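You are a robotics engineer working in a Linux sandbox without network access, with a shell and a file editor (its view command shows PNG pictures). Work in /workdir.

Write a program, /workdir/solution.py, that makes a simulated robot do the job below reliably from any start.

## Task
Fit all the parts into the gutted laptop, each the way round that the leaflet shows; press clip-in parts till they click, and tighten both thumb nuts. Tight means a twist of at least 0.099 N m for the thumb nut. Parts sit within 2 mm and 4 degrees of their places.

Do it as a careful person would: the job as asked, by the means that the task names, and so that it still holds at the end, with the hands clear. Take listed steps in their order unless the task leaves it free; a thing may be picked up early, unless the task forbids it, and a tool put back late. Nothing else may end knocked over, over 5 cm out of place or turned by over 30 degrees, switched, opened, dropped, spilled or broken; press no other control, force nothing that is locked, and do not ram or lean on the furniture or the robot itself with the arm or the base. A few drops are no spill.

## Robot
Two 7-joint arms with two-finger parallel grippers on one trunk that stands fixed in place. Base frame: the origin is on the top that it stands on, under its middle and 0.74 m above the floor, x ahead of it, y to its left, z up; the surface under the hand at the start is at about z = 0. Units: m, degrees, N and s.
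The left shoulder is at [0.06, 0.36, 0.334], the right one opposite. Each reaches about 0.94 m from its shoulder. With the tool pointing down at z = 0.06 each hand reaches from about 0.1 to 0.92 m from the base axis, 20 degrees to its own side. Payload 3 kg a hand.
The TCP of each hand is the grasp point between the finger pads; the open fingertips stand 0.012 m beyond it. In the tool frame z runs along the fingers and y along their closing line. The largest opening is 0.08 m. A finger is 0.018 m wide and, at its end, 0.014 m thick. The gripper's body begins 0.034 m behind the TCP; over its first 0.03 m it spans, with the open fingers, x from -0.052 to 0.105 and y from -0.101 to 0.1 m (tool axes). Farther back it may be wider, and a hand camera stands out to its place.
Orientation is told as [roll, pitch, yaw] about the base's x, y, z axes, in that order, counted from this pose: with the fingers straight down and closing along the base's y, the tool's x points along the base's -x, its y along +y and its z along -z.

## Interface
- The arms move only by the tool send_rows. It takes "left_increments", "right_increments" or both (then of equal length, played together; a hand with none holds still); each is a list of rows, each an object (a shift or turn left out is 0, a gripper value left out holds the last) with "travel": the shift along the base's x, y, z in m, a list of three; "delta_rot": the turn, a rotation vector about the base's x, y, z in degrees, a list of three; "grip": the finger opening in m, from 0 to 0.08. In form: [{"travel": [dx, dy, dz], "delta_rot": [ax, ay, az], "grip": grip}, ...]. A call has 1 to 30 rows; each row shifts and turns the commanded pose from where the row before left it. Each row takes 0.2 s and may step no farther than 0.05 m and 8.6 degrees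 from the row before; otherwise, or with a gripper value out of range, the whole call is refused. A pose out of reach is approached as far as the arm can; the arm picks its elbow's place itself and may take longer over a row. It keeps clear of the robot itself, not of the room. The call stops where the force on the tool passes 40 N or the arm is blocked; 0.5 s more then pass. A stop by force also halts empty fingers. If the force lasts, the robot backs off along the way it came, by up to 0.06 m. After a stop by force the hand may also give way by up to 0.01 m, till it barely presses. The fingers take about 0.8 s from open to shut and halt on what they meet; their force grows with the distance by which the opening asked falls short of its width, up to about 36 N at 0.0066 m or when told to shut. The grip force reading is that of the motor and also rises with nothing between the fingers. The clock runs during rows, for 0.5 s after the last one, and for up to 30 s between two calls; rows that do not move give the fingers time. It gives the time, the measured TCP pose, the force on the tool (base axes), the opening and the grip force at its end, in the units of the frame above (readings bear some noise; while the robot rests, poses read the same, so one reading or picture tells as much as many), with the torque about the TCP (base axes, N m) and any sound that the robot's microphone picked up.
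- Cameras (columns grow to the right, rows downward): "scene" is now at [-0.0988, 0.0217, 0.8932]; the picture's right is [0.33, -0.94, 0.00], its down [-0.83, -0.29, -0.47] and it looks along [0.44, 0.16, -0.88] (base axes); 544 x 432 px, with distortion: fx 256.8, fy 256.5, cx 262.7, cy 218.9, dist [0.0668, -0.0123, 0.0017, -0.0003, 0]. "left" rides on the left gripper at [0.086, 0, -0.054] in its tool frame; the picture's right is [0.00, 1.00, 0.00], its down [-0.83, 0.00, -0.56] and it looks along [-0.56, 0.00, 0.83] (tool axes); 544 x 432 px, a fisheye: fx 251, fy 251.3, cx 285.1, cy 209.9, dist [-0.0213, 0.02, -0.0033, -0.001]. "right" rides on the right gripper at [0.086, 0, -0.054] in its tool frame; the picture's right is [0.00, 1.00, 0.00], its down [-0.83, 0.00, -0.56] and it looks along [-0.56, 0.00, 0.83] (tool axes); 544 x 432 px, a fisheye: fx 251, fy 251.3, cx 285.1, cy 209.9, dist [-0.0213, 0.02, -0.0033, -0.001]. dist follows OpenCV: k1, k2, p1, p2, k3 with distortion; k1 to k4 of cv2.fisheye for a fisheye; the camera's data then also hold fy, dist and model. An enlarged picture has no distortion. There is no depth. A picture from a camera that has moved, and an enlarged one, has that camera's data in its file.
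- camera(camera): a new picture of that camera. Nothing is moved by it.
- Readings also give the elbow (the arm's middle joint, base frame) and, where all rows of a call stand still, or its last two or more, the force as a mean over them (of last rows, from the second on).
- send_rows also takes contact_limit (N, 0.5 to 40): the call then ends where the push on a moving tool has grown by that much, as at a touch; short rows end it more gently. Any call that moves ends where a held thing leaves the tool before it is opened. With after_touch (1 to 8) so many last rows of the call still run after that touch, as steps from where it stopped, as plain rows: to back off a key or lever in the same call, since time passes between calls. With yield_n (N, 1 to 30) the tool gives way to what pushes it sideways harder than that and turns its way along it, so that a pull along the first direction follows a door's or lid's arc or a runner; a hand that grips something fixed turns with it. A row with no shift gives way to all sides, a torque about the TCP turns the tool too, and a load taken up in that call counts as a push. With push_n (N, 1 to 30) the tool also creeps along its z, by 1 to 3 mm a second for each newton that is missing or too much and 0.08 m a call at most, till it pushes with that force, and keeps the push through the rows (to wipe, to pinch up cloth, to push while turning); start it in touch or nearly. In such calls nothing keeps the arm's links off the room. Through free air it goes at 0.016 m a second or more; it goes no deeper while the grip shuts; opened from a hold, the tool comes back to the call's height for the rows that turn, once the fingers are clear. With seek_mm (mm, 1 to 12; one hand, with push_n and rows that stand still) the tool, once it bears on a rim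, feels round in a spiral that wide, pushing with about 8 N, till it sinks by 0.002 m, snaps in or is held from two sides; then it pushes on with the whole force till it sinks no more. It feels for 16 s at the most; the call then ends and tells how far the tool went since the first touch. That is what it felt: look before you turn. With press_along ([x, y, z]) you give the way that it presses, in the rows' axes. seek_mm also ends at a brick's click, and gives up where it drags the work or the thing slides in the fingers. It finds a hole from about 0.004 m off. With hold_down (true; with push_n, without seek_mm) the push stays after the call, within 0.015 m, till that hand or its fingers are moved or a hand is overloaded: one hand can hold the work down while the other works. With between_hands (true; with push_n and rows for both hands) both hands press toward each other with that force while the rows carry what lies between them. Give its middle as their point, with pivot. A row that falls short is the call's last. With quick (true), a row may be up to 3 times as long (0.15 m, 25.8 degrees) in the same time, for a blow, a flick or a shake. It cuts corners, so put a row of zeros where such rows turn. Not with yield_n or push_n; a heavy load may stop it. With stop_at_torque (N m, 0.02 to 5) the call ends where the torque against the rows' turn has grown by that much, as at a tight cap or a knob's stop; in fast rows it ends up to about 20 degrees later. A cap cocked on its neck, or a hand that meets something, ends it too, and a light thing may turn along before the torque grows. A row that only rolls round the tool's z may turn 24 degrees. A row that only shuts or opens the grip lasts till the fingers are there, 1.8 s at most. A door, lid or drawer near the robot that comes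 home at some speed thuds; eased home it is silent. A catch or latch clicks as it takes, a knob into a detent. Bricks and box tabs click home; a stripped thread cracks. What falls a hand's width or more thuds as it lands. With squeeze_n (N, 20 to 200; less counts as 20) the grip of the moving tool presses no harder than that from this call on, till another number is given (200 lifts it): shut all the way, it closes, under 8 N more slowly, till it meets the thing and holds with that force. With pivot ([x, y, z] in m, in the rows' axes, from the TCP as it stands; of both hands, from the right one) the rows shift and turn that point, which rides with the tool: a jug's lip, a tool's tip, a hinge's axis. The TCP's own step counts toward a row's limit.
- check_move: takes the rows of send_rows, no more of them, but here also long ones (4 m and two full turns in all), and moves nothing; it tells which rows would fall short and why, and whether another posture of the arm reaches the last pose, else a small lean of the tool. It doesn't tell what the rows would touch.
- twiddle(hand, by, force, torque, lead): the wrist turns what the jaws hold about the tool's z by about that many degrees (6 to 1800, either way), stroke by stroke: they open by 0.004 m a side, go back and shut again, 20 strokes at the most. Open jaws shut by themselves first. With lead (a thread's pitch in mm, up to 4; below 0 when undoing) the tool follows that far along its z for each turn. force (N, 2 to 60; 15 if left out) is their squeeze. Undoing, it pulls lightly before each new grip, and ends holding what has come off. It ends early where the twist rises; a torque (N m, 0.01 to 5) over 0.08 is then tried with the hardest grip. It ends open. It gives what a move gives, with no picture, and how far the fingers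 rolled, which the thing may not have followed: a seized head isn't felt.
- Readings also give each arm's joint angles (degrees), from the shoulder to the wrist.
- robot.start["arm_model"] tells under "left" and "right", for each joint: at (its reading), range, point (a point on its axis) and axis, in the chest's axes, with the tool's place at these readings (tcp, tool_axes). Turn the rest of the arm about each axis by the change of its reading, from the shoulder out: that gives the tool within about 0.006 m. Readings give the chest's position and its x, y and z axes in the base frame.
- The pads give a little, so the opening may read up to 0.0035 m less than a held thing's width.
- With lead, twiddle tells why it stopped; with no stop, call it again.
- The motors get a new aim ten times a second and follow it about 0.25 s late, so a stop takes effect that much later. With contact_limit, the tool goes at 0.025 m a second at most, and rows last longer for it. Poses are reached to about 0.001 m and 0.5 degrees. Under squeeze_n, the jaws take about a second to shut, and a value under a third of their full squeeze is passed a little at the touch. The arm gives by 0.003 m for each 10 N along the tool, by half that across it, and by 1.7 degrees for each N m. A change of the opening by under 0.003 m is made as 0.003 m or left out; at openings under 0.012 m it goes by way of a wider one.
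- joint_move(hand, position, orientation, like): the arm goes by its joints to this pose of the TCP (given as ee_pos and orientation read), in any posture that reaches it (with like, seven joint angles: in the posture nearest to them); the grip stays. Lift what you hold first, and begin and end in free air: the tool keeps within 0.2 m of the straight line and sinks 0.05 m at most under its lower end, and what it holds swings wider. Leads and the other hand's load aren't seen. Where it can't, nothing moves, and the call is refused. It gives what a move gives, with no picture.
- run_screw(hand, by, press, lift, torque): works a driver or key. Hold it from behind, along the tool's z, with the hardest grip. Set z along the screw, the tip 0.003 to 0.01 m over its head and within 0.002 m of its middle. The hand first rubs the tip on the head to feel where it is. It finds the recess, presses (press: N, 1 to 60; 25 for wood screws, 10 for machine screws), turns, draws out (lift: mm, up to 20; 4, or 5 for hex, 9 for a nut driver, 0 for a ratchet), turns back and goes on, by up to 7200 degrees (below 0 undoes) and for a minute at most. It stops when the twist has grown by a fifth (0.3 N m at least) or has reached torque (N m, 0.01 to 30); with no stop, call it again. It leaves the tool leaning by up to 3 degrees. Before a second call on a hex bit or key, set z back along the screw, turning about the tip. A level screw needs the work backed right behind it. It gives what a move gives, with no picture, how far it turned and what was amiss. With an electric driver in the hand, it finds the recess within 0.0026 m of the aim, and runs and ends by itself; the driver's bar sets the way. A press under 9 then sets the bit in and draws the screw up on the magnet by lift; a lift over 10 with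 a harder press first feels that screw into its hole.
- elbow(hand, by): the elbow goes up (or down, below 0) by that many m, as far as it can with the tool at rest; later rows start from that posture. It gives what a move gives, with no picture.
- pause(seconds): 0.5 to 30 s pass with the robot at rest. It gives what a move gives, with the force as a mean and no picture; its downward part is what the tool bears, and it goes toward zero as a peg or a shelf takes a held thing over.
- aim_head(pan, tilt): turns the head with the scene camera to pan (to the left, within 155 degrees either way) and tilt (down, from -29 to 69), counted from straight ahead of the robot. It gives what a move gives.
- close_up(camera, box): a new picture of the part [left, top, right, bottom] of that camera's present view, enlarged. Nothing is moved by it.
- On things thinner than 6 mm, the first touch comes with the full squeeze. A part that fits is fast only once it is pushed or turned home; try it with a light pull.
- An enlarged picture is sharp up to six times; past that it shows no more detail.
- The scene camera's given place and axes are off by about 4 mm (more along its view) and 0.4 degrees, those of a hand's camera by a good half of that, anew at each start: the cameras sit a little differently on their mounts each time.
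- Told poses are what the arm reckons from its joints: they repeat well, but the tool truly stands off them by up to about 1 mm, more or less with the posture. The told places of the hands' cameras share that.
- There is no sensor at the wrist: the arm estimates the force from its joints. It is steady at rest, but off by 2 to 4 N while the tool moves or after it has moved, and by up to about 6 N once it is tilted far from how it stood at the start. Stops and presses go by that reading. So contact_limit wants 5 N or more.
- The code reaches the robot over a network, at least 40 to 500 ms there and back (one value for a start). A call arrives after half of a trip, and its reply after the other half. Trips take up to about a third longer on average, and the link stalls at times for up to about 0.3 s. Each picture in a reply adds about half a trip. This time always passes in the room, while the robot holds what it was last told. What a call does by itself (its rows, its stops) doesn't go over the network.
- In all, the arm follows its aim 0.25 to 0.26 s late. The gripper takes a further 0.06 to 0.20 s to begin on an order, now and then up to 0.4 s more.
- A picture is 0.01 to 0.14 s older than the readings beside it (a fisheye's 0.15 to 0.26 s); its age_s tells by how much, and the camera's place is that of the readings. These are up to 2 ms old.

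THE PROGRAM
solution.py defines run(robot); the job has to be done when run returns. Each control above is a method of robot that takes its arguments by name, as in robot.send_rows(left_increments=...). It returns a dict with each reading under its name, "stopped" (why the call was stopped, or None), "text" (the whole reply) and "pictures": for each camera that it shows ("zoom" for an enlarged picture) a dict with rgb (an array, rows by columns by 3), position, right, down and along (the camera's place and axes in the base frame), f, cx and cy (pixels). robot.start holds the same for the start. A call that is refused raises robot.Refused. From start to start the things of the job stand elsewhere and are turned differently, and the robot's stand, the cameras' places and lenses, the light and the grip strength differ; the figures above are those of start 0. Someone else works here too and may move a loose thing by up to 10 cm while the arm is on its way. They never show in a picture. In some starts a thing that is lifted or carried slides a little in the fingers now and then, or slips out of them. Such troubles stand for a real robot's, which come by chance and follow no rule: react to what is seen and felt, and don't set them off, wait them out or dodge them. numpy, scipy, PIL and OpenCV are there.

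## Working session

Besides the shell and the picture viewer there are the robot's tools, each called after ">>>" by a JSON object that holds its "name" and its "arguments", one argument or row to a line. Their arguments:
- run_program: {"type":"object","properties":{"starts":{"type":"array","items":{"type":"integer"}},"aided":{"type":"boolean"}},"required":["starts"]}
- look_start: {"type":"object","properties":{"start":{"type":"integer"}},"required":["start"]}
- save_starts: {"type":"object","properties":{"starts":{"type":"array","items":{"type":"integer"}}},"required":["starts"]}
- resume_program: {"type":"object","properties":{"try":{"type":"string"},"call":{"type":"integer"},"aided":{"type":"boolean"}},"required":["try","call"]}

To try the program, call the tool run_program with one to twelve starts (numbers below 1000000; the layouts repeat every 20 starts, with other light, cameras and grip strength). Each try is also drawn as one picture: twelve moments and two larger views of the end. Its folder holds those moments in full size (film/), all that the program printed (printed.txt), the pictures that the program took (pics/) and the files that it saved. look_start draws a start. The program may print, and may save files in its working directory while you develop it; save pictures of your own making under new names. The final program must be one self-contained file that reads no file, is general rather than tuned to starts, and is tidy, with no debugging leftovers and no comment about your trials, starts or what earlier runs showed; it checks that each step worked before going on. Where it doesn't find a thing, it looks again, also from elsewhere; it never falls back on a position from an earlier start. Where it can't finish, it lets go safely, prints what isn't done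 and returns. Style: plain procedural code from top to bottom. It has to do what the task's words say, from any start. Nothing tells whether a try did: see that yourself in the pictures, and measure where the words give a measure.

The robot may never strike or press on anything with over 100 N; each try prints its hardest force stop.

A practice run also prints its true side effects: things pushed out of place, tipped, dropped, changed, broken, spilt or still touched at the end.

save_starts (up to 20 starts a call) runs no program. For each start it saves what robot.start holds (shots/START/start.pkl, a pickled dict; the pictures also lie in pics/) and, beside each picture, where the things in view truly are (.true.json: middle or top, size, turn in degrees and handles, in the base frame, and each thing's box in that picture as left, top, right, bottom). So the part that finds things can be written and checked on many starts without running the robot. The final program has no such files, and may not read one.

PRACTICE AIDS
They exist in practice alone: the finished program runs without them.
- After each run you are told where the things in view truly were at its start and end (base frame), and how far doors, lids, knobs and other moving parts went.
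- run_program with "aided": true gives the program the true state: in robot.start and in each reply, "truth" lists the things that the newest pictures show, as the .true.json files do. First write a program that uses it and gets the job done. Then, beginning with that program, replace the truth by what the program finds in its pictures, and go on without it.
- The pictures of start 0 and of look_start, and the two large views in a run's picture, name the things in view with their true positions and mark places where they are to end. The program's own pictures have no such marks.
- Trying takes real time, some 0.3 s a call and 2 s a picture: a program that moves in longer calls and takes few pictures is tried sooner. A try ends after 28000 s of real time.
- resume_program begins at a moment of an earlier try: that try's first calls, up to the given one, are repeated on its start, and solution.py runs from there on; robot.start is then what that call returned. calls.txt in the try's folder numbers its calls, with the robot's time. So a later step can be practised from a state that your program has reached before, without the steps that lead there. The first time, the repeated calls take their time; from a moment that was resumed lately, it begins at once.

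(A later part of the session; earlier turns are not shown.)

>>> {"name": "run_program", "arguments": {
  "starts": [176,183,169,168,181,182,185,186,192,193,194,198]
}}

```text
start 176: the program ran to its end; ended at 2670 s after 1723 calls; force stops 0; side effects: none; picture: runs/085_start176/film.png
truly, at the start (base frame, m): gutted laptop middle [0.281, 0.275, 0.009], turned -90.0 degrees; main board middle [0.136, 0.577, 0.015], turned 76.0 degrees; heat sink middle [0.375, 0.536, 0.009], turned -98.0 degrees; cooling fan middle [0.392, 0.67, 0.005], turned -107.0 degrees; port board middle [0.574, 0.107, 0.005], turned 119.0 degrees; laptop speaker middle [0.357, -0.143, 0.005], turned 106.0 degrees; laptop speaker middle [0.331, -0.246, 0.005], turned 89.0 degrees; processor middle [0.23, -0.036, 0.015], turned -91.0 degrees; ram module middle [0.225, 0.038, 0.016], turned -91.0 degrees; ram module middle [0.287, 0.036, 0.016], turned -91.0 degrees; solid state stick middle [0.287, -0.062, 0.016], turned -91.0 degrees; wifi card middle [0.228, -0.096, 0.016], turned -91.0 degrees; coin cell middle [0.281, -0.133, 0.016], turned -91.0 degrees; thumb nut middle [0.118, -0.117, 0.005], turned -22.0 degrees; thumb nut middle [0.389, 0.012, 0.005], turned -90.0 degrees; charging jack middle [0.373, -0.084, 0.006], turned 120.0 degrees
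truly, at the end (base frame, m): gutted laptop middle [0.32, 0.278, 0.009], turned -92.0 degrees; main board middle [0.353, 0.245, 0.022], turned -92.0 degrees; heat sink middle [0.379, 0.362, 0.019], turned -91.0 degrees; cooling fan middle [0.377, 0.399, 0.015], turned -92.0 degrees; port board middle [0.318, 0.415, 0.017], turned -90.0 degrees; laptop speaker middle [0.245, 0.132, 0.015], turned 88.0 degrees; laptop speaker middle [0.254, 0.428, 0.015], turned 88.0 degrees; processor middle [0.371, 0.312, 0.019], turned -92.0 degrees; ram module middle [0.328, 0.208, 0.02], turned -92.0 degrees; ram module middle [0.378, 0.206, 0.02], turned -92.0 degrees; solid state stick middle [0.315, 0.302, 0.02], turned -92.0 degrees; wifi card middle [0.378, 0.155, 0.02], turned -92.0 degrees; coin cell middle [0.328, 0.156, 0.02], turned -94.0 degrees; thumb nut middle [0.401, 0.311, 0.028], turned -107.0 degrees; charging jack middle [0.387, 0.118, 0.016], turned -92.0 degrees; hinge cover middle [0.426, 0.332, 0.015], turned 88.0 degrees
17 left hand has no clear way to its aim.

start 183: the program ran to its end; ended at 2501 s after 1666 calls; force stops 0; side effects: none; picture: runs/085_start183/film.png
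truly, at the start (base frame, m): gutted laptop middle [0.313, 0.307, 0.009], turned -84.0 degrees; main board middle [0.37, 0.798, 0.015], turned -62.0 degrees; heat sink middle [0.399, 0.591, 0.009], turned -76.0 degrees; cooling fan middle [0.395, 0.715, 0.005], turned -86.0 degrees; port board middle [0.19, -0.179, 0.005], turned -180.0 degrees; laptop speaker middle [0.672, 0.173, 0.005], turned 44.0 degrees; laptop speaker middle [0.474, -0.061, 0.005], turned -111.0 degrees; processor middle [0.252, -0.027, 0.015], turned -89.0 degrees; ram module middle [0.244, 0.047, 0.016], turned -89.0 degrees; ram module middle [0.306, 0.048, 0.016], turned -89.0 degrees; solid state stick middle [0.31, -0.05, 0.016], turned -89.0 degrees; wifi card middle [0.253, -0.087, 0.016], turned -89.0 degrees; thumb nut middle [0.564, 0.029, 0.005], turned 115.0 degrees; thumb nut middle [0.391, -0.169, 0.005], turned 146.0 degrees; charging jack middle [0.525, 0.044, 0.006], turned -143.0 degrees; hinge cover middle [0.085, -0.048, 0.005], turned -115.0 degrees
truly, at the end (base frame, m): gutted laptop middle [0.348, 0.309, 0.009], turned -86.0 degrees; main board middle [0.384, 0.28, 0.022], turned -86.0 degrees; heat sink middle [0.399, 0.4, 0.019], turned -85.0 degrees; cooling fan middle [0.393, 0.436, 0.015], turned -86.0 degrees; port board middle [0.332, 0.446, 0.017], turned -85.0 degrees; laptop speaker middle [0.288, 0.157, 0.015], turned -86.0 degrees; laptop speaker middle [0.268, 0.452, 0.015], turned 94.0 degrees; ram module middle [0.362, 0.24, 0.02], turned -86.0 degrees; ram module middle [0.412, 0.243, 0.02], turned -86.0 degrees; solid state stick middle [0.34, 0.333, 0.02], turned -86.0 degrees; wifi card middle [0.418, 0.193, 0.02], turned -86.0 degrees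; thumb nut middle [0.365, 0.346, 0.028], turned -163.0 degrees; charging jack middle [0.43, 0.156, 0.016], turned -85.0 degrees; hinge cover middle [0.456, 0.259, 0.015], turned 93.0 degrees; hinge cover middle [0.449, 0.373, 0.015], turned 94.0 degrees; slim hard disk middle [0.284, 0.22, 0.014], turned -86.0 degrees

start 169: the program ran to its end; ended at 2890 s after 1711 calls; force stops 0; side effects: none; picture: runs/085_start169/film.png
truly, at the start (base frame, m): gutted laptop middle [0.318, 0.51, 0.009], turned -89.0 degrees; main board middle [0.148, 0.834, 0.016], turned -16.0 degrees; heat sink middle [0.411, 0.814, 0.009], turned -100.0 degrees; cooling fan middle [0.228, 0.99, 0.005], turned -127.0 degrees; port board middle [0.524, 0.022, 0.005], turned -128.0 degrees; laptop speaker middle [0.489, 0.323, 0.005], turned -77.0 degrees; laptop speaker middle [0.367, -0.025, 0.005], turned 92.0 degrees; processor middle [0.228, 0.169, 0.015], turned -95.0 degrees; ram module middle [0.229, 0.243, 0.016], turned -95.0 degrees; ram module middle [0.291, 0.238, 0.016], turned -95.0 degrees; solid state stick middle [0.284, 0.14, 0.016], turned -95.0 degrees; wifi card middle [0.223, 0.109, 0.016], turned -95.0 degrees; coin cell middle [0.274, 0.069, 0.016], turned -95.0 degrees; thumb nut middle [0.443, 0.152, 0.005], turned 83.0 degrees; charging jack middle [0.439, 0.212, 0.006], turned -140.0 degrees; hinge cover middle [0.378, 0.047, 0.005], turned -20.0 degrees
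truly, at the end (base frame, m): gutted laptop middle [0.358, 0.513, 0.009], turned -90.0 degrees; main board middle [0.392, 0.481, 0.022], turned -90.0 degrees; heat sink middle [0.415, 0.6, 0.019], turned -89.0 degrees; cooling fan middle [0.411, 0.636, 0.015], turned -90.0 degrees; port board middle [0.351, 0.65, 0.017], turned -88.0 degrees; laptop speaker middle [0.288, 0.364, 0.015], turned 90.0 degrees; laptop speaker middle [0.287, 0.66, 0.015], turned -90.0 degrees; processor middle [0.408, 0.549, 0.019], turned -90.0 degrees; ram module middle [0.418, 0.443, 0.02], turned -90.0 degrees; ram module middle [0.368, 0.443, 0.02], turned -90.0 degrees; solid state stick middle [0.352, 0.537, 0.02], turned -90.0 degrees; wifi card middle [0.42, 0.392, 0.02], turned -90.0 degrees; coin cell middle [0.37, 0.392, 0.02], turned 147.0 degrees; thumb nut middle [0.438, 0.549, 0.028], turned 50.0 degrees; charging jack middle [0.43, 0.355, 0.016], turned -90.0 degrees; hinge cover middle [0.463, 0.456, 0.015], turned 90.0 degrees
0 right hand has no clear way to its aim. x3; 8 left arm was stopped: stopped (left hand): held thing left t; 8 fingers met something on their way to port board. x2; 12 hinge cover is not where it was.

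start 168: the program ran to its end; ended at 2609 s after 1695 calls; force stops 0; side effects: none; picture: runs/085_start168/film.png
truly, at the start (base frame, m): gutted laptop middle [0.295, 0.211, 0.009], turned -89.0 degrees; main board middle [0.306, 0.665, 0.016], turned -155.0 degrees; heat sink middle [0.372, 0.48, 0.009], turned -80.0 degrees; cooling fan middle [0.363, 0.619, 0.005], turned -75.0 degrees; port board middle [0.448, -0.158, 0.005], turned 58.0 degrees; laptop speaker middle [0.474, -0.062, 0.005], turned 118.0 degrees; laptop speaker middle [0.111, 0.123, 0.005], turned 19.0 degrees; processor middle [0.207, -0.132, 0.015], turned -91.0 degrees; ram module middle [0.202, -0.058, 0.016], turned -91.0 degrees; ram module middle [0.264, -0.059, 0.016], turned -91.0 degrees; solid state stick middle [0.265, -0.157, 0.016], turned -91.0 degrees; wifi card middle [0.207, -0.192, 0.016], turned -91.0 degrees; coin cell middle [0.26, -0.229, 0.016], turned -91.0 degrees; thumb nut middle [0.559, 0.042, 0.005], turned 111.0 degrees; thumb nut middle [0.05, -0.225, 0.005], turned 12.0 degrees; charging jack middle [0.397, -0.039, 0.006], turned -176.0 degrees
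truly, at the end (base frame, m): gutted laptop middle [0.336, 0.214, 0.009], turned -90.0 degrees; main board middle [0.369, 0.182, 0.022], turned -90.0 degrees; heat sink middle [0.393, 0.301, 0.019], turned -90.0 degrees; cooling fan middle [0.39, 0.337, 0.015], turned -90.0 degrees; port board middle [0.331, 0.351, 0.017], turned -89.0 degrees; laptop speaker middle [0.264, 0.067, 0.015], turned 89.0 degrees; laptop speaker middle [0.267, 0.362, 0.015], turned 90.0 degrees; ram module middle [0.345, 0.144, 0.02], turned -90.0 degrees; ram module middle [0.395, 0.144, 0.02], turned -90.0 degrees; solid state stick middle [0.33, 0.239, 0.02], turned -90.0 degrees; wifi card middle [0.396, 0.093, 0.02], turned -91.0 degrees; coin cell middle [0.346, 0.093, 0.02], turned -91.0 degrees; thumb nut middle [0.356, 0.25, 0.028], turned -147.0 degrees; charging jack middle [0.406, 0.056, 0.016], turned -90.0 degrees; hinge cover middle [0.44, 0.156, 0.015], turned -90.0 degrees; hinge cover middle [0.441, 0.27, 0.015], turned -90.0 degrees
15 hard disk is not where it was.

start 181: the program ran to its end; ended at 3143 s after 1668 calls; force stops 0; side effects: none; picture: runs/085_start181/film.png
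truly, at the start (base frame, m): gutted laptop middle [0.295, 0.154, 0.009], turned -93.0 degrees; main board middle [0.177, 0.535, 0.018], turned -169.0 degrees; heat sink middle [0.379, 0.459, 0.009], turned -79.0 degrees; port board middle [0.524, -0.016, 0.005], turned 170.0 degrees; laptop speaker middle [0.555, -0.175, 0.005], turned -68.0 degrees; laptop speaker middle [0.359, -0.115, 0.005], turned 141.0 degrees; processor middle [0.145, -0.186, 0.015], turned -66.0 degrees; ram module middle [0.11, -0.121, 0.016], turned -66.0 degrees; ram module middle [0.167, -0.096, 0.016], turned -66.0 degrees; solid state stick middle [0.208, -0.185, 0.016], turned -66.0 degrees; wifi card middle [0.169, -0.241, 0.016], turned -66.0 degrees; coin cell middle [0.233, -0.252, 0.016], turned -66.0 degrees; thumb nut middle [0.384, -0.172, 0.005], turned 27.0 degrees; thumb nut middle [0.446, -0.063, 0.005], turned -48.0 degrees; charging jack middle [0.066, 0.031, 0.006], turned -139.0 degrees; hinge cover middle [0.443, -0.186, 0.005], turned 112.0 degrees
truly, at the end (base frame, m): gutted laptop middle [0.295, 0.154, 0.009], turned -93.0 degrees; main board middle [0.327, 0.12, 0.022], turned -93.0 degrees; heat sink middle [0.358, 0.237, 0.019], turned -94.0 degrees; cooling fan middle [0.356, 0.273, 0.015], turned -93.0 degrees; port board middle [0.297, 0.291, 0.017], turned -94.0 degrees; laptop speaker middle [0.216, 0.011, 0.015], turned -93.0 degrees; laptop speaker middle [0.234, 0.306, 0.015], turned -94.0 degrees; ram module middle [0.351, 0.081, 0.02], turned -93.0 degrees; ram module middle [0.301, 0.084, 0.02], turned -93.0 degrees; solid state stick middle [0.291, 0.179, 0.02], turned -93.0 degrees; wifi card middle [0.35, 0.03, 0.02], turned -94.0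 degrees; coin cell middle [0.3, 0.033, 0.02], turned -68.0 degrees; thumb nut middle [0.317, 0.189, 0.028], turned 4.0 degrees; thumb nut middle [0.377, 0.186, 0.028], turned -70.0 degrees; charging jack middle [0.357, -0.008, 0.016], turned -94.0 degrees; hinge cover middle [0.396, 0.091, 0.015], turned 87.0 degrees
2 solid state stick is not where it was.; 2 Looking all over table for solid state stick.

start 182: the program ran to its end; ended at 3212 s after 1800 calls; force stops 1, the hardest at 40 N; side effects: none; picture: runs/085_start182/film.png
truly, at the start (base frame, m): gutted laptop middle [0.315, 0.211, 0.009], turned -88.0 degrees; main board middle [0.353, 0.708, 0.017], turned 1.0 degrees; heat sink middle [0.417, 0.508, 0.009], turned -125.0 degrees; port board middle [0.65, -0.04, 0.005], turned 178.0 degrees; laptop speaker middle [0.658, -0.126, 0.005], turned 117.0 degrees; laptop speaker middle [0.503, 0.012, 0.005], turned 105.0 degrees; processor middle [0.247, -0.118, 0.015], turned -91.0 degrees; ram module middle [0.243, -0.044, 0.016], turned -91.0 degrees; ram module middle [0.305, -0.046, 0.016], turned -91.0 degrees; solid state stick middle [0.305, -0.144, 0.016], turned -91.0 degrees; wifi card middle [0.246, -0.178, 0.016], turned -91.0 degrees; coin cell middle [0.299, -0.216, 0.016], turned -91.0 degrees; thumb nut middle [0.513, 0.163, 0.005], turned -116.0 degrees; hinge cover middle [0.407, -0.112, 0.005], turned 74.0 degrees; hinge cover middle [0.392, -0.023, 0.005], turned 111.0 degrees; slim hard disk middle [0.322, -0.34, 0.004], turned 4.0 degrees
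truly, at the end (base frame, m): gutted laptop middle [0.356, 0.216, 0.009], turned -89.0 degrees; main board middle [0.39, 0.185, 0.022], turned -89.0 degrees; heat sink middle [0.412, 0.304, 0.019], turned -89.0 degrees; cooling fan middle [0.407, 0.34, 0.015], turned -89.0 degrees; port board middle [0.347, 0.353, 0.017], turned -87.0 degrees; laptop speaker middle [0.289, 0.067, 0.015], turned -88.0 degrees; laptop speaker middle [0.283, 0.362, 0.015], turned 91.0 degrees; ram module middle [0.367, 0.147, 0.02], turned -89.0 degrees; ram module middle [0.417, 0.148, 0.02], turned -89.0 degrees; solid state stick middle [0.349, 0.24, 0.02], turned -89.0 degrees; wifi card middle [0.42, 0.097, 0.02], turned -89.0 degrees; thumb nut middle [0.375, 0.253, 0.028], turned 17.0 degrees; hinge cover middle [0.462, 0.161, 0.015], turned 91.0 degrees; hinge cover middle [0.46, 0.275, 0.017], turned 92.0 degrees; slim hard disk middle [0.288, 0.13, 0.014], turned -89.0 degrees; flat battery pack middle [0.285, 0.259, 0.015], turned -89.0 degrees
15 hard disk is not where it was.

start 185: the program ran to its end; ended at 3342 s after 1802 calls; force stops 1, the hardest at 40 N; side effects: none; picture: runs/085_start185/film.png
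truly, at the start (base frame, m): gutted laptop middle [0.359, 0.304, 0.009], turned -89.0 degrees; main board middle [0.268, 0.786, 0.009], turned -8.0 degrees; heat sink middle [0.411, 0.62, 0.009], turned -107.0 degrees; cooling fan middle [0.449, 0.771, 0.005], turned 24.0 degrees; port board middle [0.503, -0.081, 0.005], turned 82.0 degrees; laptop speaker middle [0.569, 0.282, 0.005], turned -108.0 degrees; laptop speaker middle [0.459, -0.183, 0.005], turned 147.0 degrees; processor middle [0.251, -0.015, 0.015], turned -93.0 degrees; ram module middle [0.25, 0.06, 0.016], turned -93.0 degrees; ram module middle [0.312, 0.056, 0.016], turned -93.0 degrees; solid state stick middle [0.308, -0.042, 0.016], turned -93.0 degrees; wifi card middle [0.248, -0.074, 0.016], turned -93.0 degrees; coin cell middle [0.299, -0.114, 0.016], turned -93.0 degrees; thumb nut middle [0.171, 0.015, 0.005], turned -130.0 degrees; charging jack middle [0.273, -0.175, 0.006], turned 55.0 degrees; hinge cover middle [0.089, 0.133, 0.005], turned -48.0 degrees
truly, at the end (base frame, m): gutted laptop middle [0.329, 0.327, 0.009], turned -91.0 degrees; main board middle [0.362, 0.295, 0.022], turned -91.0 degrees; heat sink middle [0.387, 0.413, 0.019], turned -91.0 degrees; cooling fan middle [0.384, 0.45, 0.015], turned -91.0 degrees; port board middle [0.324, 0.464, 0.017], turned -89.0 degrees; laptop speaker middle [0.257, 0.18, 0.015], turned -91.0 degrees; laptop speaker middle [0.26, 0.476, 0.015], turned 89.0 degrees; processor middle [0.379, 0.363, 0.019], turned -90.0 degrees; ram module middle [0.338, 0.258, 0.02], turned -91.0 degrees; ram module middle [0.388, 0.257, 0.02], turned -91.0 degrees; solid state stick middle [0.323, 0.352, 0.02], turned -91.0 degrees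; wifi card middle [0.389, 0.206, 0.02], turned -91.0 degrees; coin cell middle [0.339, 0.207, 0.02], turned -94.0 degrees; thumb nut middle [0.409, 0.363, 0.028], turned -143.0 degrees; charging jack middle [0.399, 0.169, 0.016], turned -91.0 degrees; hinge cover middle [0.433, 0.269, 0.015], turned -91.0 degrees
0 right camera does not see laptop where it was.

start 186: the program ran to its end; ended at 2774 s after 1695 calls; force stops 0; side effects: none; picture: runs/085_start186/film.png
truly, at the start (base frame, m): gutted laptop middle [0.331, 0.196, 0.009], turned -90.0 degrees; main board middle [0.375, 0.692, 0.015], turned 93.0 degrees; heat sink middle [0.413, 0.459, 0.009], turned -99.0 degrees; cooling fan middle [0.4, 0.6, 0.005], turned -94.0 degrees; port board middle [0.532, -0.238, 0.005], turned -174.0 degrees; laptop speaker middle [0.42, -0.231, 0.005], turned -46.0 degrees; laptop speaker middle [0.646, -0.005, 0.005], turned 156.0 degrees; processor middle [0.266, -0.12, 0.015], turned -94.0 degrees; ram module middle [0.266, -0.046, 0.016], turned -94.0 degrees; ram module middle [0.327, -0.05, 0.016], turned -94.0 degrees; solid state stick middle [0.323, -0.148, 0.016], turned -94.0 degrees; wifi card middle [0.262, -0.18, 0.016], turned -94.0 degrees; coin cell middle [0.314, -0.22, 0.016], turned -94.0 degrees; thumb nut middle [0.574, 0.012, 0.005], turned -36.0 degrees; thumb nut middle [0.051, -0.222, 0.005], turned 71.0 degrees; charging jack middle [0.643, -0.085, 0.006], turned -124.0 degrees
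truly, at the end (base frame, m): gutted laptop middle [0.33, 0.196, 0.009], turned -89.0 degrees; main board middle [0.364, 0.164, 0.022], turned -89.0 degrees; heat sink middle [0.385, 0.283, 0.019], turned -89.0 degrees; cooling fan middle [0.383, 0.319, 0.015], turned -90.0 degrees; port board middle [0.323, 0.333, 0.017], turned -90.0 degrees; laptop speaker middle [0.259, 0.343, 0.015], turned 91.0 degrees; laptop speaker middle [0.261, 0.047, 0.015], turned -90.0 degrees; processor middle [0.379, 0.233, 0.019], turned -89.0 degrees; ram module middle [0.341, 0.126, 0.02], turned -89.0 degrees; ram module middle [0.391, 0.127, 0.02], turned -89.0 degrees; solid state stick middle [0.324, 0.22, 0.02], turned -89.0 degrees; wifi card middle [0.393, 0.076, 0.02], turned -89.0 degrees; coin cell middle [0.343, 0.075, 0.02], turned -95.0 degrees; thumb nut middle [0.349, 0.232, 0.028], turned 44.0 degrees; charging jack middle [0.403, 0.039, 0.016], turned -89.0 degrees; hinge cover middle [0.435, 0.14, 0.015], turned 91.0 degrees

start 192: the program ran to its end; ended at 3140 s after 1760 calls; force stops 0; side effects: none; picture: runs/085_start192/film.png
truly, at the start (base frame, m): gutted laptop middle [0.346, 0.073, 0.009], turned -92.0 degrees; main board middle [0.367, 0.551, 0.015], turned -81.0 degrees; heat sink middle [0.405, 0.342, 0.009], turned -90.0 degrees; cooling fan middle [0.407, 0.461, 0.005], turned -86.0 degrees; port board middle [0.376, -0.249, 0.005], turned -109.0 degrees; laptop speaker middle [0.631, -0.024, 0.005], turned 178.0 degrees; laptop speaker middle [0.517, -0.058, 0.005], turned 101.0 degrees; processor middle [0.244, -0.274, 0.015], turned -91.0 degrees; ram module middle [0.239, -0.2, 0.016], turned -91.0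 degrees; ram module middle [0.301, -0.201, 0.016], turned -91.0 degrees; solid state stick middle [0.301, -0.299, 0.016], turned -91.0 degrees; wifi card middle [0.242, -0.334, 0.016], turned -91.0 degrees; coin cell middle [0.295, -0.371, 0.016], turned -91.0 degrees; thumb nut middle [0.516, 0.0, 0.005], turned -167.0 degrees; charging jack middle [0.178, -0.274, 0.006], turned -15.0 degrees; hinge cover middle [0.294, -0.444, 0.005], turned 147.0 degrees
truly, at the end (base frame, m): gutted laptop middle [0.344, 0.072, 0.009], turned -91.0 degrees; main board middle [0.378, 0.039, 0.022], turned -91.0 degrees; heat sink middle [0.405, 0.157, 0.019], turned -91.0 degrees; cooling fan middle [0.401, 0.193, 0.015], turned -91.0 degrees; port board middle [0.341, 0.209, 0.017], turned -91.0 degrees; laptop speaker middle [0.277, 0.221, 0.015], turned -91.0 degrees; laptop speaker middle [0.271, -0.075, 0.015], turned 89.0 degrees; ram module middle [0.353, 0.002, 0.02], turned -91.0 degrees; ram module middle [0.403, 0.001, 0.02], turned -91.0 degrees; solid state stick middle [0.339, 0.096, 0.02], turned -91.0 degrees; wifi card middle [0.404, -0.05, 0.02], turned -91.0 degrees; coin cell middle [0.354, -0.049, 0.02], turned -160.0 degrees; thumb nut middle [0.425, 0.106, 0.028], turned 175.0 degrees; hinge cover middle [0.45, 0.127, 0.015], turned 89.0 degrees; hinge cover middle [0.448, 0.013, 0.015], turned -91.0 degrees; slim hard disk middle [0.272, -0.012, 0.014], turned -91.0 degrees
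0 main board has slipped out.; 6 coin cell has slid too far in fingers.; 6 left arm was stopped: stopped (left hand): held thing left t; 6 coin cell is not where it was.; 9 left hand was stopped: stopped in row 4 (left hand): held th

start 193: the program ran to its end; ended at 3226 s after 1952 calls; force stops 0; side effects: none; picture: runs/085_start193/film.png
truly, at the start (base frame, m): gutted laptop middle [0.285, 0.26, 0.009], turned -90.0 degrees; main board middle [0.124, 0.599, 0.016], turned 142.0 degrees; heat sink middle [0.354, 0.567, 0.009], turned -100.0 degrees; cooling fan middle [0.348, 0.776, 0.005], turned 142.0 degrees; port board middle [0.4, -0.081, 0.005], turned -16.0 degrees; laptop speaker middle [0.45, 0.033, 0.005], turned -60.0 degrees; laptop speaker middle [0.556, -0.127, 0.005], turned -150.0 degrees; processor middle [0.245, -0.059, 0.015], turned -86.0 degrees; ram module middle [0.234, 0.014, 0.016], turned -86.0 degrees; ram module middle [0.296, 0.019, 0.016], turned -86.0 degrees; solid state stick middle [0.305, -0.079, 0.016], turned -86.0 degrees; wifi card middle [0.25, -0.119, 0.016], turned -86.0 degrees; coin cell middle [0.306, -0.151, 0.016], turned -86.0 degrees; charging jack middle [-0.034, 0.077, 0.006], turned 153.0 degrees; hinge cover middle [0.43, 0.247, 0.005], turned 71.0 degrees; hinge cover middle [0.136, -0.062, 0.005], turned -23.0 degrees
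truly, at the end (base frame, m): gutted laptop middle [0.311, 0.258, 0.009], turned -91.0 degrees; main board middle [0.344, 0.225, 0.022], turned -91.0 degrees; heat sink middle [0.37, 0.343, 0.019], turned -92.0 degrees; cooling fan middle [0.367, 0.38, 0.015], turned -91.0 degrees; port board middle [0.308, 0.395, 0.017], turned -90.0 degrees; laptop speaker middle [0.244, 0.407, 0.015], turned -91.0 degrees; laptop speaker middle [0.237, 0.111, 0.015], turned -91.0 degrees; ram module middle [0.319, 0.188, 0.02], turned -91.0 degrees; ram module middle [0.369, 0.187, 0.02], turned -91.0 degrees; solid state stick middle [0.305, 0.282, 0.02], turned -91.0 degrees; wifi card middle [0.369, 0.136, 0.02], turned -91.0 degrees; hinge cover middle [0.417, 0.313, 0.015], turned 89.0 degrees; hinge cover middle [0.414, 0.199, 0.015], turned 89.0 degrees; slim hard disk middle [0.239, 0.175, 0.014], turned -91.0 degrees; flat battery pack middle [0.242, 0.304, 0.015], turned -91.0 degrees
0 left arm was stopped: stopped (left hand): held thing left t; 0 Looking all over table for main board.; 15 right hand was stopped: stopped in row 4 (right hand): held

start 194: the program ran to its end; ended at 2866 s after 1813 calls; force stops 0; side effects: none; picture: runs/085_start194/film.png
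truly, at the start (base frame, m): gutted laptop middle [0.324, 0.324, 0.009], turned -89.0 degrees; main board middle [0.234, 0.754, 0.018], turned 76.0 degrees; heat sink middle [0.431, 0.593, 0.009], turned -105.0 degrees; cooling fan middle [0.427, 0.819, 0.005], turned 166.0 degrees; port board middle [0.407, -0.003, 0.005], turned -126.0 degrees; laptop speaker middle [0.512, -0.089, 0.005], turned -3.0 degrees; laptop speaker middle [0.427, 0.086, 0.005], turned 86.0 degrees; processor middle [0.249, -0.012, 0.015], turned -90.0 degrees; ram module middle [0.243, 0.062, 0.016], turned -90.0 degrees; ram module middle [0.305, 0.062, 0.016], turned -90.0 degrees; solid state stick middle [0.307, -0.036, 0.016], turned -90.0 degrees; wifi card middle [0.249, -0.072, 0.016], turned -90.0 degrees; coin cell middle [0.303, -0.108, 0.016], turned -90.0 degrees; thumb nut middle [0.554, 0.235, 0.005], turned -85.0 degrees; charging jack middle [0.691, 0.169, 0.006], turned -122.0 degrees; hinge cover middle [0.08, -0.087, 0.005], turned -159.0 degrees
truly, at the end (base frame, m): gutted laptop middle [0.362, 0.323, 0.009], turned -87.0 degrees; main board middle [0.397, 0.292, 0.022], turned -87.0 degrees; heat sink middle [0.415, 0.412, 0.019], turned -87.0 degrees; cooling fan middle [0.41, 0.448, 0.015], turned -87.0 degrees; port board middle [0.349, 0.46, 0.017], turned -86.0 degrees; laptop speaker middle [0.285, 0.468, 0.015], turned -87.0 degrees; laptop speaker middle [0.298, 0.172, 0.015], turned 92.0 degrees; ram module middle [0.375, 0.253, 0.02], turned -87.0 degrees; ram module middle [0.425, 0.256, 0.02], turned -87.0 degrees; solid state stick middle [0.354, 0.346, 0.02], turned -87.0 degrees; wifi card middle [0.429, 0.205, 0.02], turned -87.0 degrees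; thumb nut middle [0.38, 0.36, 0.028], turned -9.0 degrees; charging jack middle [0.441, 0.168, 0.016], turned -87.0 degrees; hinge cover middle [0.469, 0.271, 0.015], turned -87.0 degrees; hinge cover middle [0.464, 0.385, 0.015], turned -87.0 degrees; slim hard disk middle [0.296, 0.235, 0.014], turned -87.0 degrees
6 coin cell has slid too far in fingers.; 17 speaker has slid too far in fingers.

start 198: the program ran to its end; ended at 2706 s after 1657 calls; force stops 0; side effects: none; picture: runs/085_start198/film.png
truly, at the start (base frame, m): gutted laptop middle [0.285, 0.26, 0.009], turned -90.0 degrees; main board middle [0.263, 0.683, 0.019], turned 176.0 degrees; heat sink middle [0.357, 0.537, 0.009], turned -95.0 degrees; cooling fan middle [0.355, 0.683, 0.005], turned -144.0 degrees; port board middle [0.328, 0.034, 0.005], turned -119.0 degrees; laptop speaker middle [0.566, 0.005, 0.005], turned 147.0 degrees; laptop speaker middle [0.114, -0.101, 0.005], turned 88.0 degrees; processor middle [0.201, -0.054, 0.015], turned -89.0 degrees; ram module middle [0.194, 0.02, 0.016], turned -89.0 degrees; ram module middle [0.256, 0.021, 0.016], turned -89.0 degrees; solid state stick middle [0.259, -0.077, 0.016], turned -89.0 degrees; wifi card middle [0.201, -0.114, 0.016], turned -89.0 degrees; coin cell middle [0.256, -0.149, 0.016], turned -89.0 degrees; thumb nut middle [0.336, -0.214, 0.005], turned 76.0 degrees; thumb nut middle [0.381, -0.139, 0.005], turned -61.0 degrees; charging jack middle [0.457, -0.193, 0.006], turned 25.0 degrees
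truly, at the end (base frame, m): gutted laptop middle [0.285, 0.239, 0.009], turned -90.0 degrees; main board middle [0.319, 0.207, 0.022], turned -90.0 degrees; heat sink middle [0.343, 0.325, 0.019], turned -90.0 degrees; cooling fan middle [0.34, 0.362, 0.015], turned -90.0 degrees; port board middle [0.28, 0.377, 0.017], turned -91.0 degrees; laptop speaker middle [0.216, 0.387, 0.015], turned -90.0 degrees; laptop speaker middle [0.214, 0.091, 0.015], turned 90.0 degrees; processor middle [0.335, 0.275, 0.019], turned -90.0 degrees; ram module middle [0.295, 0.169, 0.02], turned -90.0 degrees; ram module middle [0.345, 0.169, 0.02], turned -90.0 degrees; solid state stick middle [0.279, 0.263, 0.02], turned -90.0 degrees; wifi card middle [0.347, 0.118, 0.02], turned -90.0 degrees; coin cell middle [0.297, 0.118, 0.02], turned -85.0 degrees; thumb nut middle [0.305, 0.275, 0.028], turned 176.0 degrees; thumb nut middle [0.365, 0.275, 0.028], turned 11.0 degrees; charging jack middle [0.357, 0.08, 0.016], turned -90.0 degrees
```

```bash
cd /workdir && cat st.sh; grep -n "STOP.*force" runs/085_start18[25]/log.txt | cut -c1-260; W=210 sh st.sh 085_start182 12 | tail -60
```

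```text
# st.sh run_start step [pattern]: the log of one step
d=/workdir/runs/$1; awk -v s="$2" '$3=="STEP"{on=($4==s)} on' $d/log.txt | grep -E "${3:- <|heard|STOP|REFUSED|STEP|FAILED|picture}" | sed 's/np.float64//g; s/-0\.0\b/0/g; s/\b0\.0\b/0/g; s/(\[0, 0, 0\], \[0, 0, 0\])//; s/, \[0, 0, 0\])/)/; s/ t [0-9.]* / /; s/  */ /g; s/^ *\([0-9]*\) [0-9]* /\1 /; s/ [0-9.]*s / /' | sed "s/stops so far.*//" | cut -c1-${W:-200}
runs/085_start182/log.txt:2346:1608  1584 send r  ([44.2, 1.3, 0.0], [0.0, 0.0, 0.0]) t 2916.0 (426.6 234.0 28.2) [-0.6, 0.5, 1.8] F [1.2, -1.8, 0.9] gap 0.0 gf 0.0 STOP stopped in row 12 (right hand): the force on the tool passed its limit at 40 N (the readin
runs/085_start185/log.txt:2174:1509  1511 send r  ([5.2, 0.1, 0.0], [0.0, -0.0, 0.0]) t 2878.7 (432.2 346.9 26.6) [0.1, 0.8, 0.7] F [-2.1, -0.7, 1.7] gap 0.0 gf 0.1 STOP stopped in row 4 (right hand): the force on the tool passed its limit at 40 N (the reading
1117 STEP 12 hinge cover
1120 picture 191 right [ 0.391 -0.024 0.002] 0.16
1120 <locate ('hinge cover', '(391.52 -22.72 -0.28 | 0.02 -0.00 -69.46)')
1120 <best_plan (0.6, 'right', -69, '(0.00 6.50 18.40 | 180.00 0.00 90.00)', True, 56)
1120 <best_plan None
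1123 picture 192 right [ 0.392 -0.023 0.005] 0.038542867825258925
1127 picture 193 right [ 0.392 -0.023 0.005] 0.038542867825258925
1140 picture 194 right [ 0.391 -0.023 0.057] 0.038542867825258925
1142 picture 195 right [ 0.392 -0.023 0.069] 0.038542867825258925
1142 <pick (-0.35 0.02 -1.20 | 0.57 -0.39 0.39)
1144 picture 196 right [0.419 0.271 0.058] 0.038542867825258925
1145 picture 197 right [0.447 0.272 0.01 ] 0.12
1149 picture 198 right [0.418 0.271 0.037] 0.038542867825258925
1150 picture 199 right [0.447 0.272 0.01 ] 0.12
1154 picture 200 right [0.419 0.271 0.026] 0.038542867825258925
1155 picture 201 right [0.447 0.272 0.01 ] 0.12
1165 <set_in 3.2
1171 picture 202 right [0.427 0.271 0.01 ] 0.12
1172 picture 203 right [0.419 0.272 0.017] 0.038542867825258925
1172 <inspect (0.48 -0.05 0.67 | -0.27 0.33 0.53)
1172 <best_plan (0.1, 'right', -88, '(0.00 -0.00 22.90 | 180.00 0.00 -30.00)', None, 0)
1178 <come_down ('right', '(418.75 271.05 32.63 | 179.98 0.08 -117.68)')
1191 send r ([-0.3, -0.4, -1.6]) (419.3 271.3 32.9) [-0.3, -0.6, 62.3] F [-1.8, -8.5, 23.9] gap 0 gf 31.2 heard: snap
1192 <push 32.9
1194 <press True
1194 <fit_part hinge cover
```

```bash
cd /workdir && W=210 sh st.sh 085_start182 12 'send|<|STEP' | sed -n '28,80p'; for s in 13 14 15 16 17 18 19; do W=190 sh st.sh 085_start182 $s '<set_in|<insp|heard|STOP|STEP|<slide|<press|<come|SAY'; done
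```

```text
1156 send r ([-0.6, 0.2, -1.5]) (425.2 271.3 35.7) [0.5, 0.4, -177.8] F [1.4, -0.8, 0.3] gap 0.0432 gf 43.9 
1157 send r ([0, 0, -1.5]) (425.4 271.4 34.5) [0.5, 0.4, -177.8] F [0.9, -1.3, 0.7] gap 0.0432 gf 43.6 
1158 send r ([0, 0, -1.5]) (425.3 271.4 33.1) [0.5, 0.4, -177.8] F [0.7, -1.7, 0.7] gap 0.0432 gf 42.7 
1159 send r ([0, 0, -1.5]) (425.4 271.6 31.7) [0.5, 0.4, -177.8] F [1.2, -1.7, 1.6] gap 0.0432 gf 43.3 
1160 send r ([0, 0, -1.4]) (425.6 271.6 30.7) [0.4, 0.4, -177.8] F [0.9, -2.5, 4.4] gap 0.0432 gf 42.8 
1161 send r ([0, 0, -0.5]) (425.6 271.6 30.7) [0.3, 0.4, -177.8] F [0.9, -2.6, 4.3] gap 0.0432 gf 43.0 
1162 send r ([0, 0, -0.5]) (425.6 271.6 30.6) [0.3, 0.4, -177.7] F [0.3, -3.9, 5.9] gap 0.0432 gf 43.0 
1163 send r ([0, 0, -0.5]) (425.6 271.6 30.6) [0.2, 0.4, -177.8] F [0.3, -3.9, 5.9] gap 0.0432 gf 43.6 
1164 send r ([0, 0, -0.5]) (425.6 271.6 30.5) [0.2, 0.4, -177.7] F [-0.5, -5.2, 8.0] gap 0.0432 gf 42.8 
1165 send r ([0, 0, 2.2]) (425.6 271.6 30.7) [0.3, 0.4, -177.8] F [0.7, -3.1, 4.5] gap 0.0432 gf 42.8 
1165 <set_in 3.2
1166 send r (425.7 271.3 30.8) [0.3, 0.4, -177.8] F [2.0, -2.4, 1.9] gap 0.046 gf 0.1 
1167 send r ([0, 0, 18.0]) (424.6 271.6 47.7) [0.3, 0.4, -177.8] F [1.2, -1.3, -0.3] gap 0.0462 gf 0 
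1168 send r ([-0.2, 0.1, 22.3]) (424.9 271.0 70.5) [0.3, 0.4, -177.8] F [0.6, -0.9, -1.0] gap 0.0462 gf 0.1 
1170 send r (359.7 268.9 100.3) [0.1, -0.1, -177.8] F [2.0, -1.8, -0.8] gap 0.0602 gf 0 
1172 <inspect (0.48 -0.05 0.67 | -0.27 0.33 0.53)
1172 <best_plan (0.1, 'right', -88, '(0.00 -0.00 22.90 | 180.00 0.00 -30.00)', None, 0)
1174 send r (418.5 270.6 69.7) [0.2, 0, 62.3] F [2.2, -2.6, 0.4] gap 0 gf 30.3 
1175 send r ([0.2, 0.4, -23.1], [0, -0.2, 0]) (418.7 271.9 47.1) [-0.3, -0.2, 62.3] F [0.8, -3.1, 0.6] gap 0 gf 31.4 
1176 send r ([0, -0.7, -4.0]) (418.7 271.2 43.3) [-0.3, -0.2, 62.3] F [1.7, -1.7, 1.6] gap 0 gf 31.3 
1177 send r ([0, -0.1, -4.0]) (418.4 270.9 39.4) [-0.3, -0.2, 62.3] F [1.4, -2.2, 1.8] gap 0 gf 31.1 
1178 send r ([0.3, 0, -0.8]) (419.6 271.0 38.1) [-0.3, -0.2, 62.3] F [1.0, -2.5, 1.3] gap 0 gf 30.9 
1178 <come_down ('right', '(418.75 271.05 32.63 | 179.98 0.08 -117.68)')
1179 send r ([0, 0, -2.5]) (419.3 270.7 35.7) [-0.3, -0.2, 62.3] F [0.9, -2.8, 1.7] gap 0 gf 31.3 
1180 send r ([0, 0, -2.5]) (419.4 270.9 34.3) [-0.3, -0.3, 62.3] F [0.6, -3.1, 3.4] gap 0 gf 30.9 
1181 send r ([0, 0, -2.5]) (419.6 271.4 34.2) [-0.3, -0.2, 62.3] F [-0.4, -4.7, 7.4] gap 0 gf 30.9 
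1182 send r ([0, 0, 3.1]) (419.0 270.8 34.3) [-0.3, -0.2, 62.3] F [0.5, -2.8, 1.5] gap 0 gf 31.4 
1183 send r ([0, 0, -1.6]) (419.3 271.2 34.2) [-0.3, -0.3, 62.3] F [0, -3.6, 4.0] gap 0 gf 30.2 
1184 send r ([-0.1, -0.1, -1.6]) (419.5 271.5 34.4) [-0.3, -0.2, 62.3] F [-1.2, -5.2, 6.1] gap 0 gf 30.6 
1185 send r ([-0.2, -0.2, -1.6]) (419.5 271.5 34.3) [-0.3, -0.4, 62.3] F [0, -4.2, 8.7] gap 0 gf 30.8 
1186 send r ([-0.1, -0.1, -1.6]) (419.5 271.5 34.2) [-0.3, -0.4, 62.3] F [-0.5, -5.2, 10.8] gap 0 gf 31.2 
1187 send r ([-0.1, -0.2, -1.6]) (419.5 271.6 34.1) [-0.3, -0.4, 62.2] F [-1.9, -7.3, 14.6] gap 0 gf 31.3 
1188 send r ([-0.2, -0.3, -1.6]) (419.5 271.5 34.1) [-0.3, -0.6, 62.2] F [-1.6, -5.6, 15.8] gap 0 gf 30.9 
1189 send r ([-0.2, -0.2, -1.6]) (419.5 271.6 34.0) [-0.3, -0.5, 62.2] F [-2.8, -7.6, 19.6] gap 0 gf 30.7 
1190 send r ([-0.3, -0.4, -1.6]) (419.6 271.7 33.9) [-0.3, -0.5, 62.2] F [-3.3, -8.5, 21.3] gap 0 gf 31.4 
1191 send r ([-0.3, -0.4, -1.6]) (419.3 271.3 32.9) [-0.3, -0.6, 62.3] F [-1.8, -8.5, 23.9] gap 0 gf 31.2 heard: snap
1192 send r ([0, 0, 9.8]) (418.8 270.5 33.1) [-0.3, -0.5, 62.3] F [2.1, 0.5, 5.5] gap 0 gf 30.8 
1192 <push 32.9
1193 send r ([-0.1, 0.5, 19.5], [-0.2, 0.5, 0]) (417.2 269.4 49.2) [-0.1, 0.2, 62.3] F [0.7, -2.2, 0] gap 0 gf 30.7 
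1194 send r ([1.5, 1.6, 3.4], [0.3, 0, 0]) (419.1 271.1 52.7) [0.2, -0.2, 62.3] F [0.3, -3.3, 0] gap 0 gf 30.7 
1194 <press True
1194 <fit_part hinge cover
1194 STEP 13 hinge cover
1239 <set_in 3.2
1246 <inspect (0.32 -0.14 0.67 | 0.61 0.17 -0.30)
1252 <come_down ('right', '(422.12 157.12 32.55 | 179.94 0.07 -118.73)')
1263 send r ([-0.2, -0.3, -1.6]) (422.2 157.4 33.0) [0, -0.3, 61.5] F [-1.9, -7.8, 21.9] gap 0 gf 34.7 heard: snap
1265 <press True
1265 STEP 14 charging jack
1385 <set_in 0.5
1392 <inspect (0.04 -0.19 1.39 | 0.15 -0.09 -0.42)
1399 <come_down ('left', '(391.81 56.09 34.10 | 179.82 -0.24 151.14)')
1408 send l ([-0.2, 0.1, -1.6]) (391.8 55.6 33.8) [-0.1, -0.1, -29.1] F [-2.2, 0.1, 17.5] gap 0 gf 30.4 heard: snap
1410 <press True
1410 STEP 15 hard disk
1424 SAY Trouble: the hard disk is not where it was.
1479 <set_in 0.4
1486 <inspect (-0.37 -0.12 0.01 | 0.07 0.92 -0.09)
1491 <come_down ('right', '(248.07 125.21 31.91 | -179.87 0.17 -28.56)')
1502 send r ([-0.1, -0.3, -1.6]) (247.9 125.1 30.4) [-0.2, 0, 151.5] F [0, -8.3, 24.9] gap 0 gf 35.1 heard: snap
1504 <press True
1504 STEP 16 battery
1565 <set_in 0.9
1574 <inspect (-0.22 0.15 0.85 | -0.23 0.05 -0.00)
1581 <come_down ('right', '(244.84 253.55 31.49 | -180.00 0.06 -28.42)')
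1591 send r ([-0.2, -0.4, -1.6]) (244.4 253.5 31.8) [-0.1, 0, 151.6] F [-0.6, -5.6, 17.9] gap 0 gf 34.7 heard: snap
1593 <press True
1593 STEP 17 speaker
1604 <come_down ('right', '(414.25 233.77 26.21 | -179.98 -0.00 -178.37)')
1608 send r ([44.2, 1.3, 0]) (426.6 234.0 28.2) [-0.6, 0.5, 1.8] F [1.2, -1.8, 0.9] gap 0 gf 0 STOP stopped in row 12 (right hand): the force on the tool passed its limit at 40 N (the readin
1616 <slide_laptop [0.041 0.001 0. ]
1664 <set_in 0.2
1671 <inspect (-0.05 0.08 0.24 | 0.00 0.67 0.01)
1676 <come_down ('right', '(283.63 362.32 31.97 | 179.88 -0.09 -28.78)')
1691 <press True
1691 STEP 18 speaker
1744 <set_in 4.3
1751 <inspect (0.11 -0.17 0.15 | -0.24 0.12 0.45)
1756 <come_down ('right', '(289.16 66.98 32.02 | -179.68 -0.16 -88.28)')
1768 <press True
1768 STEP 19 board
1775 <come_down ('right', '(390.07 204.37 36.33 | -179.68 -0.16 -88.66)')
1789 <press True
```

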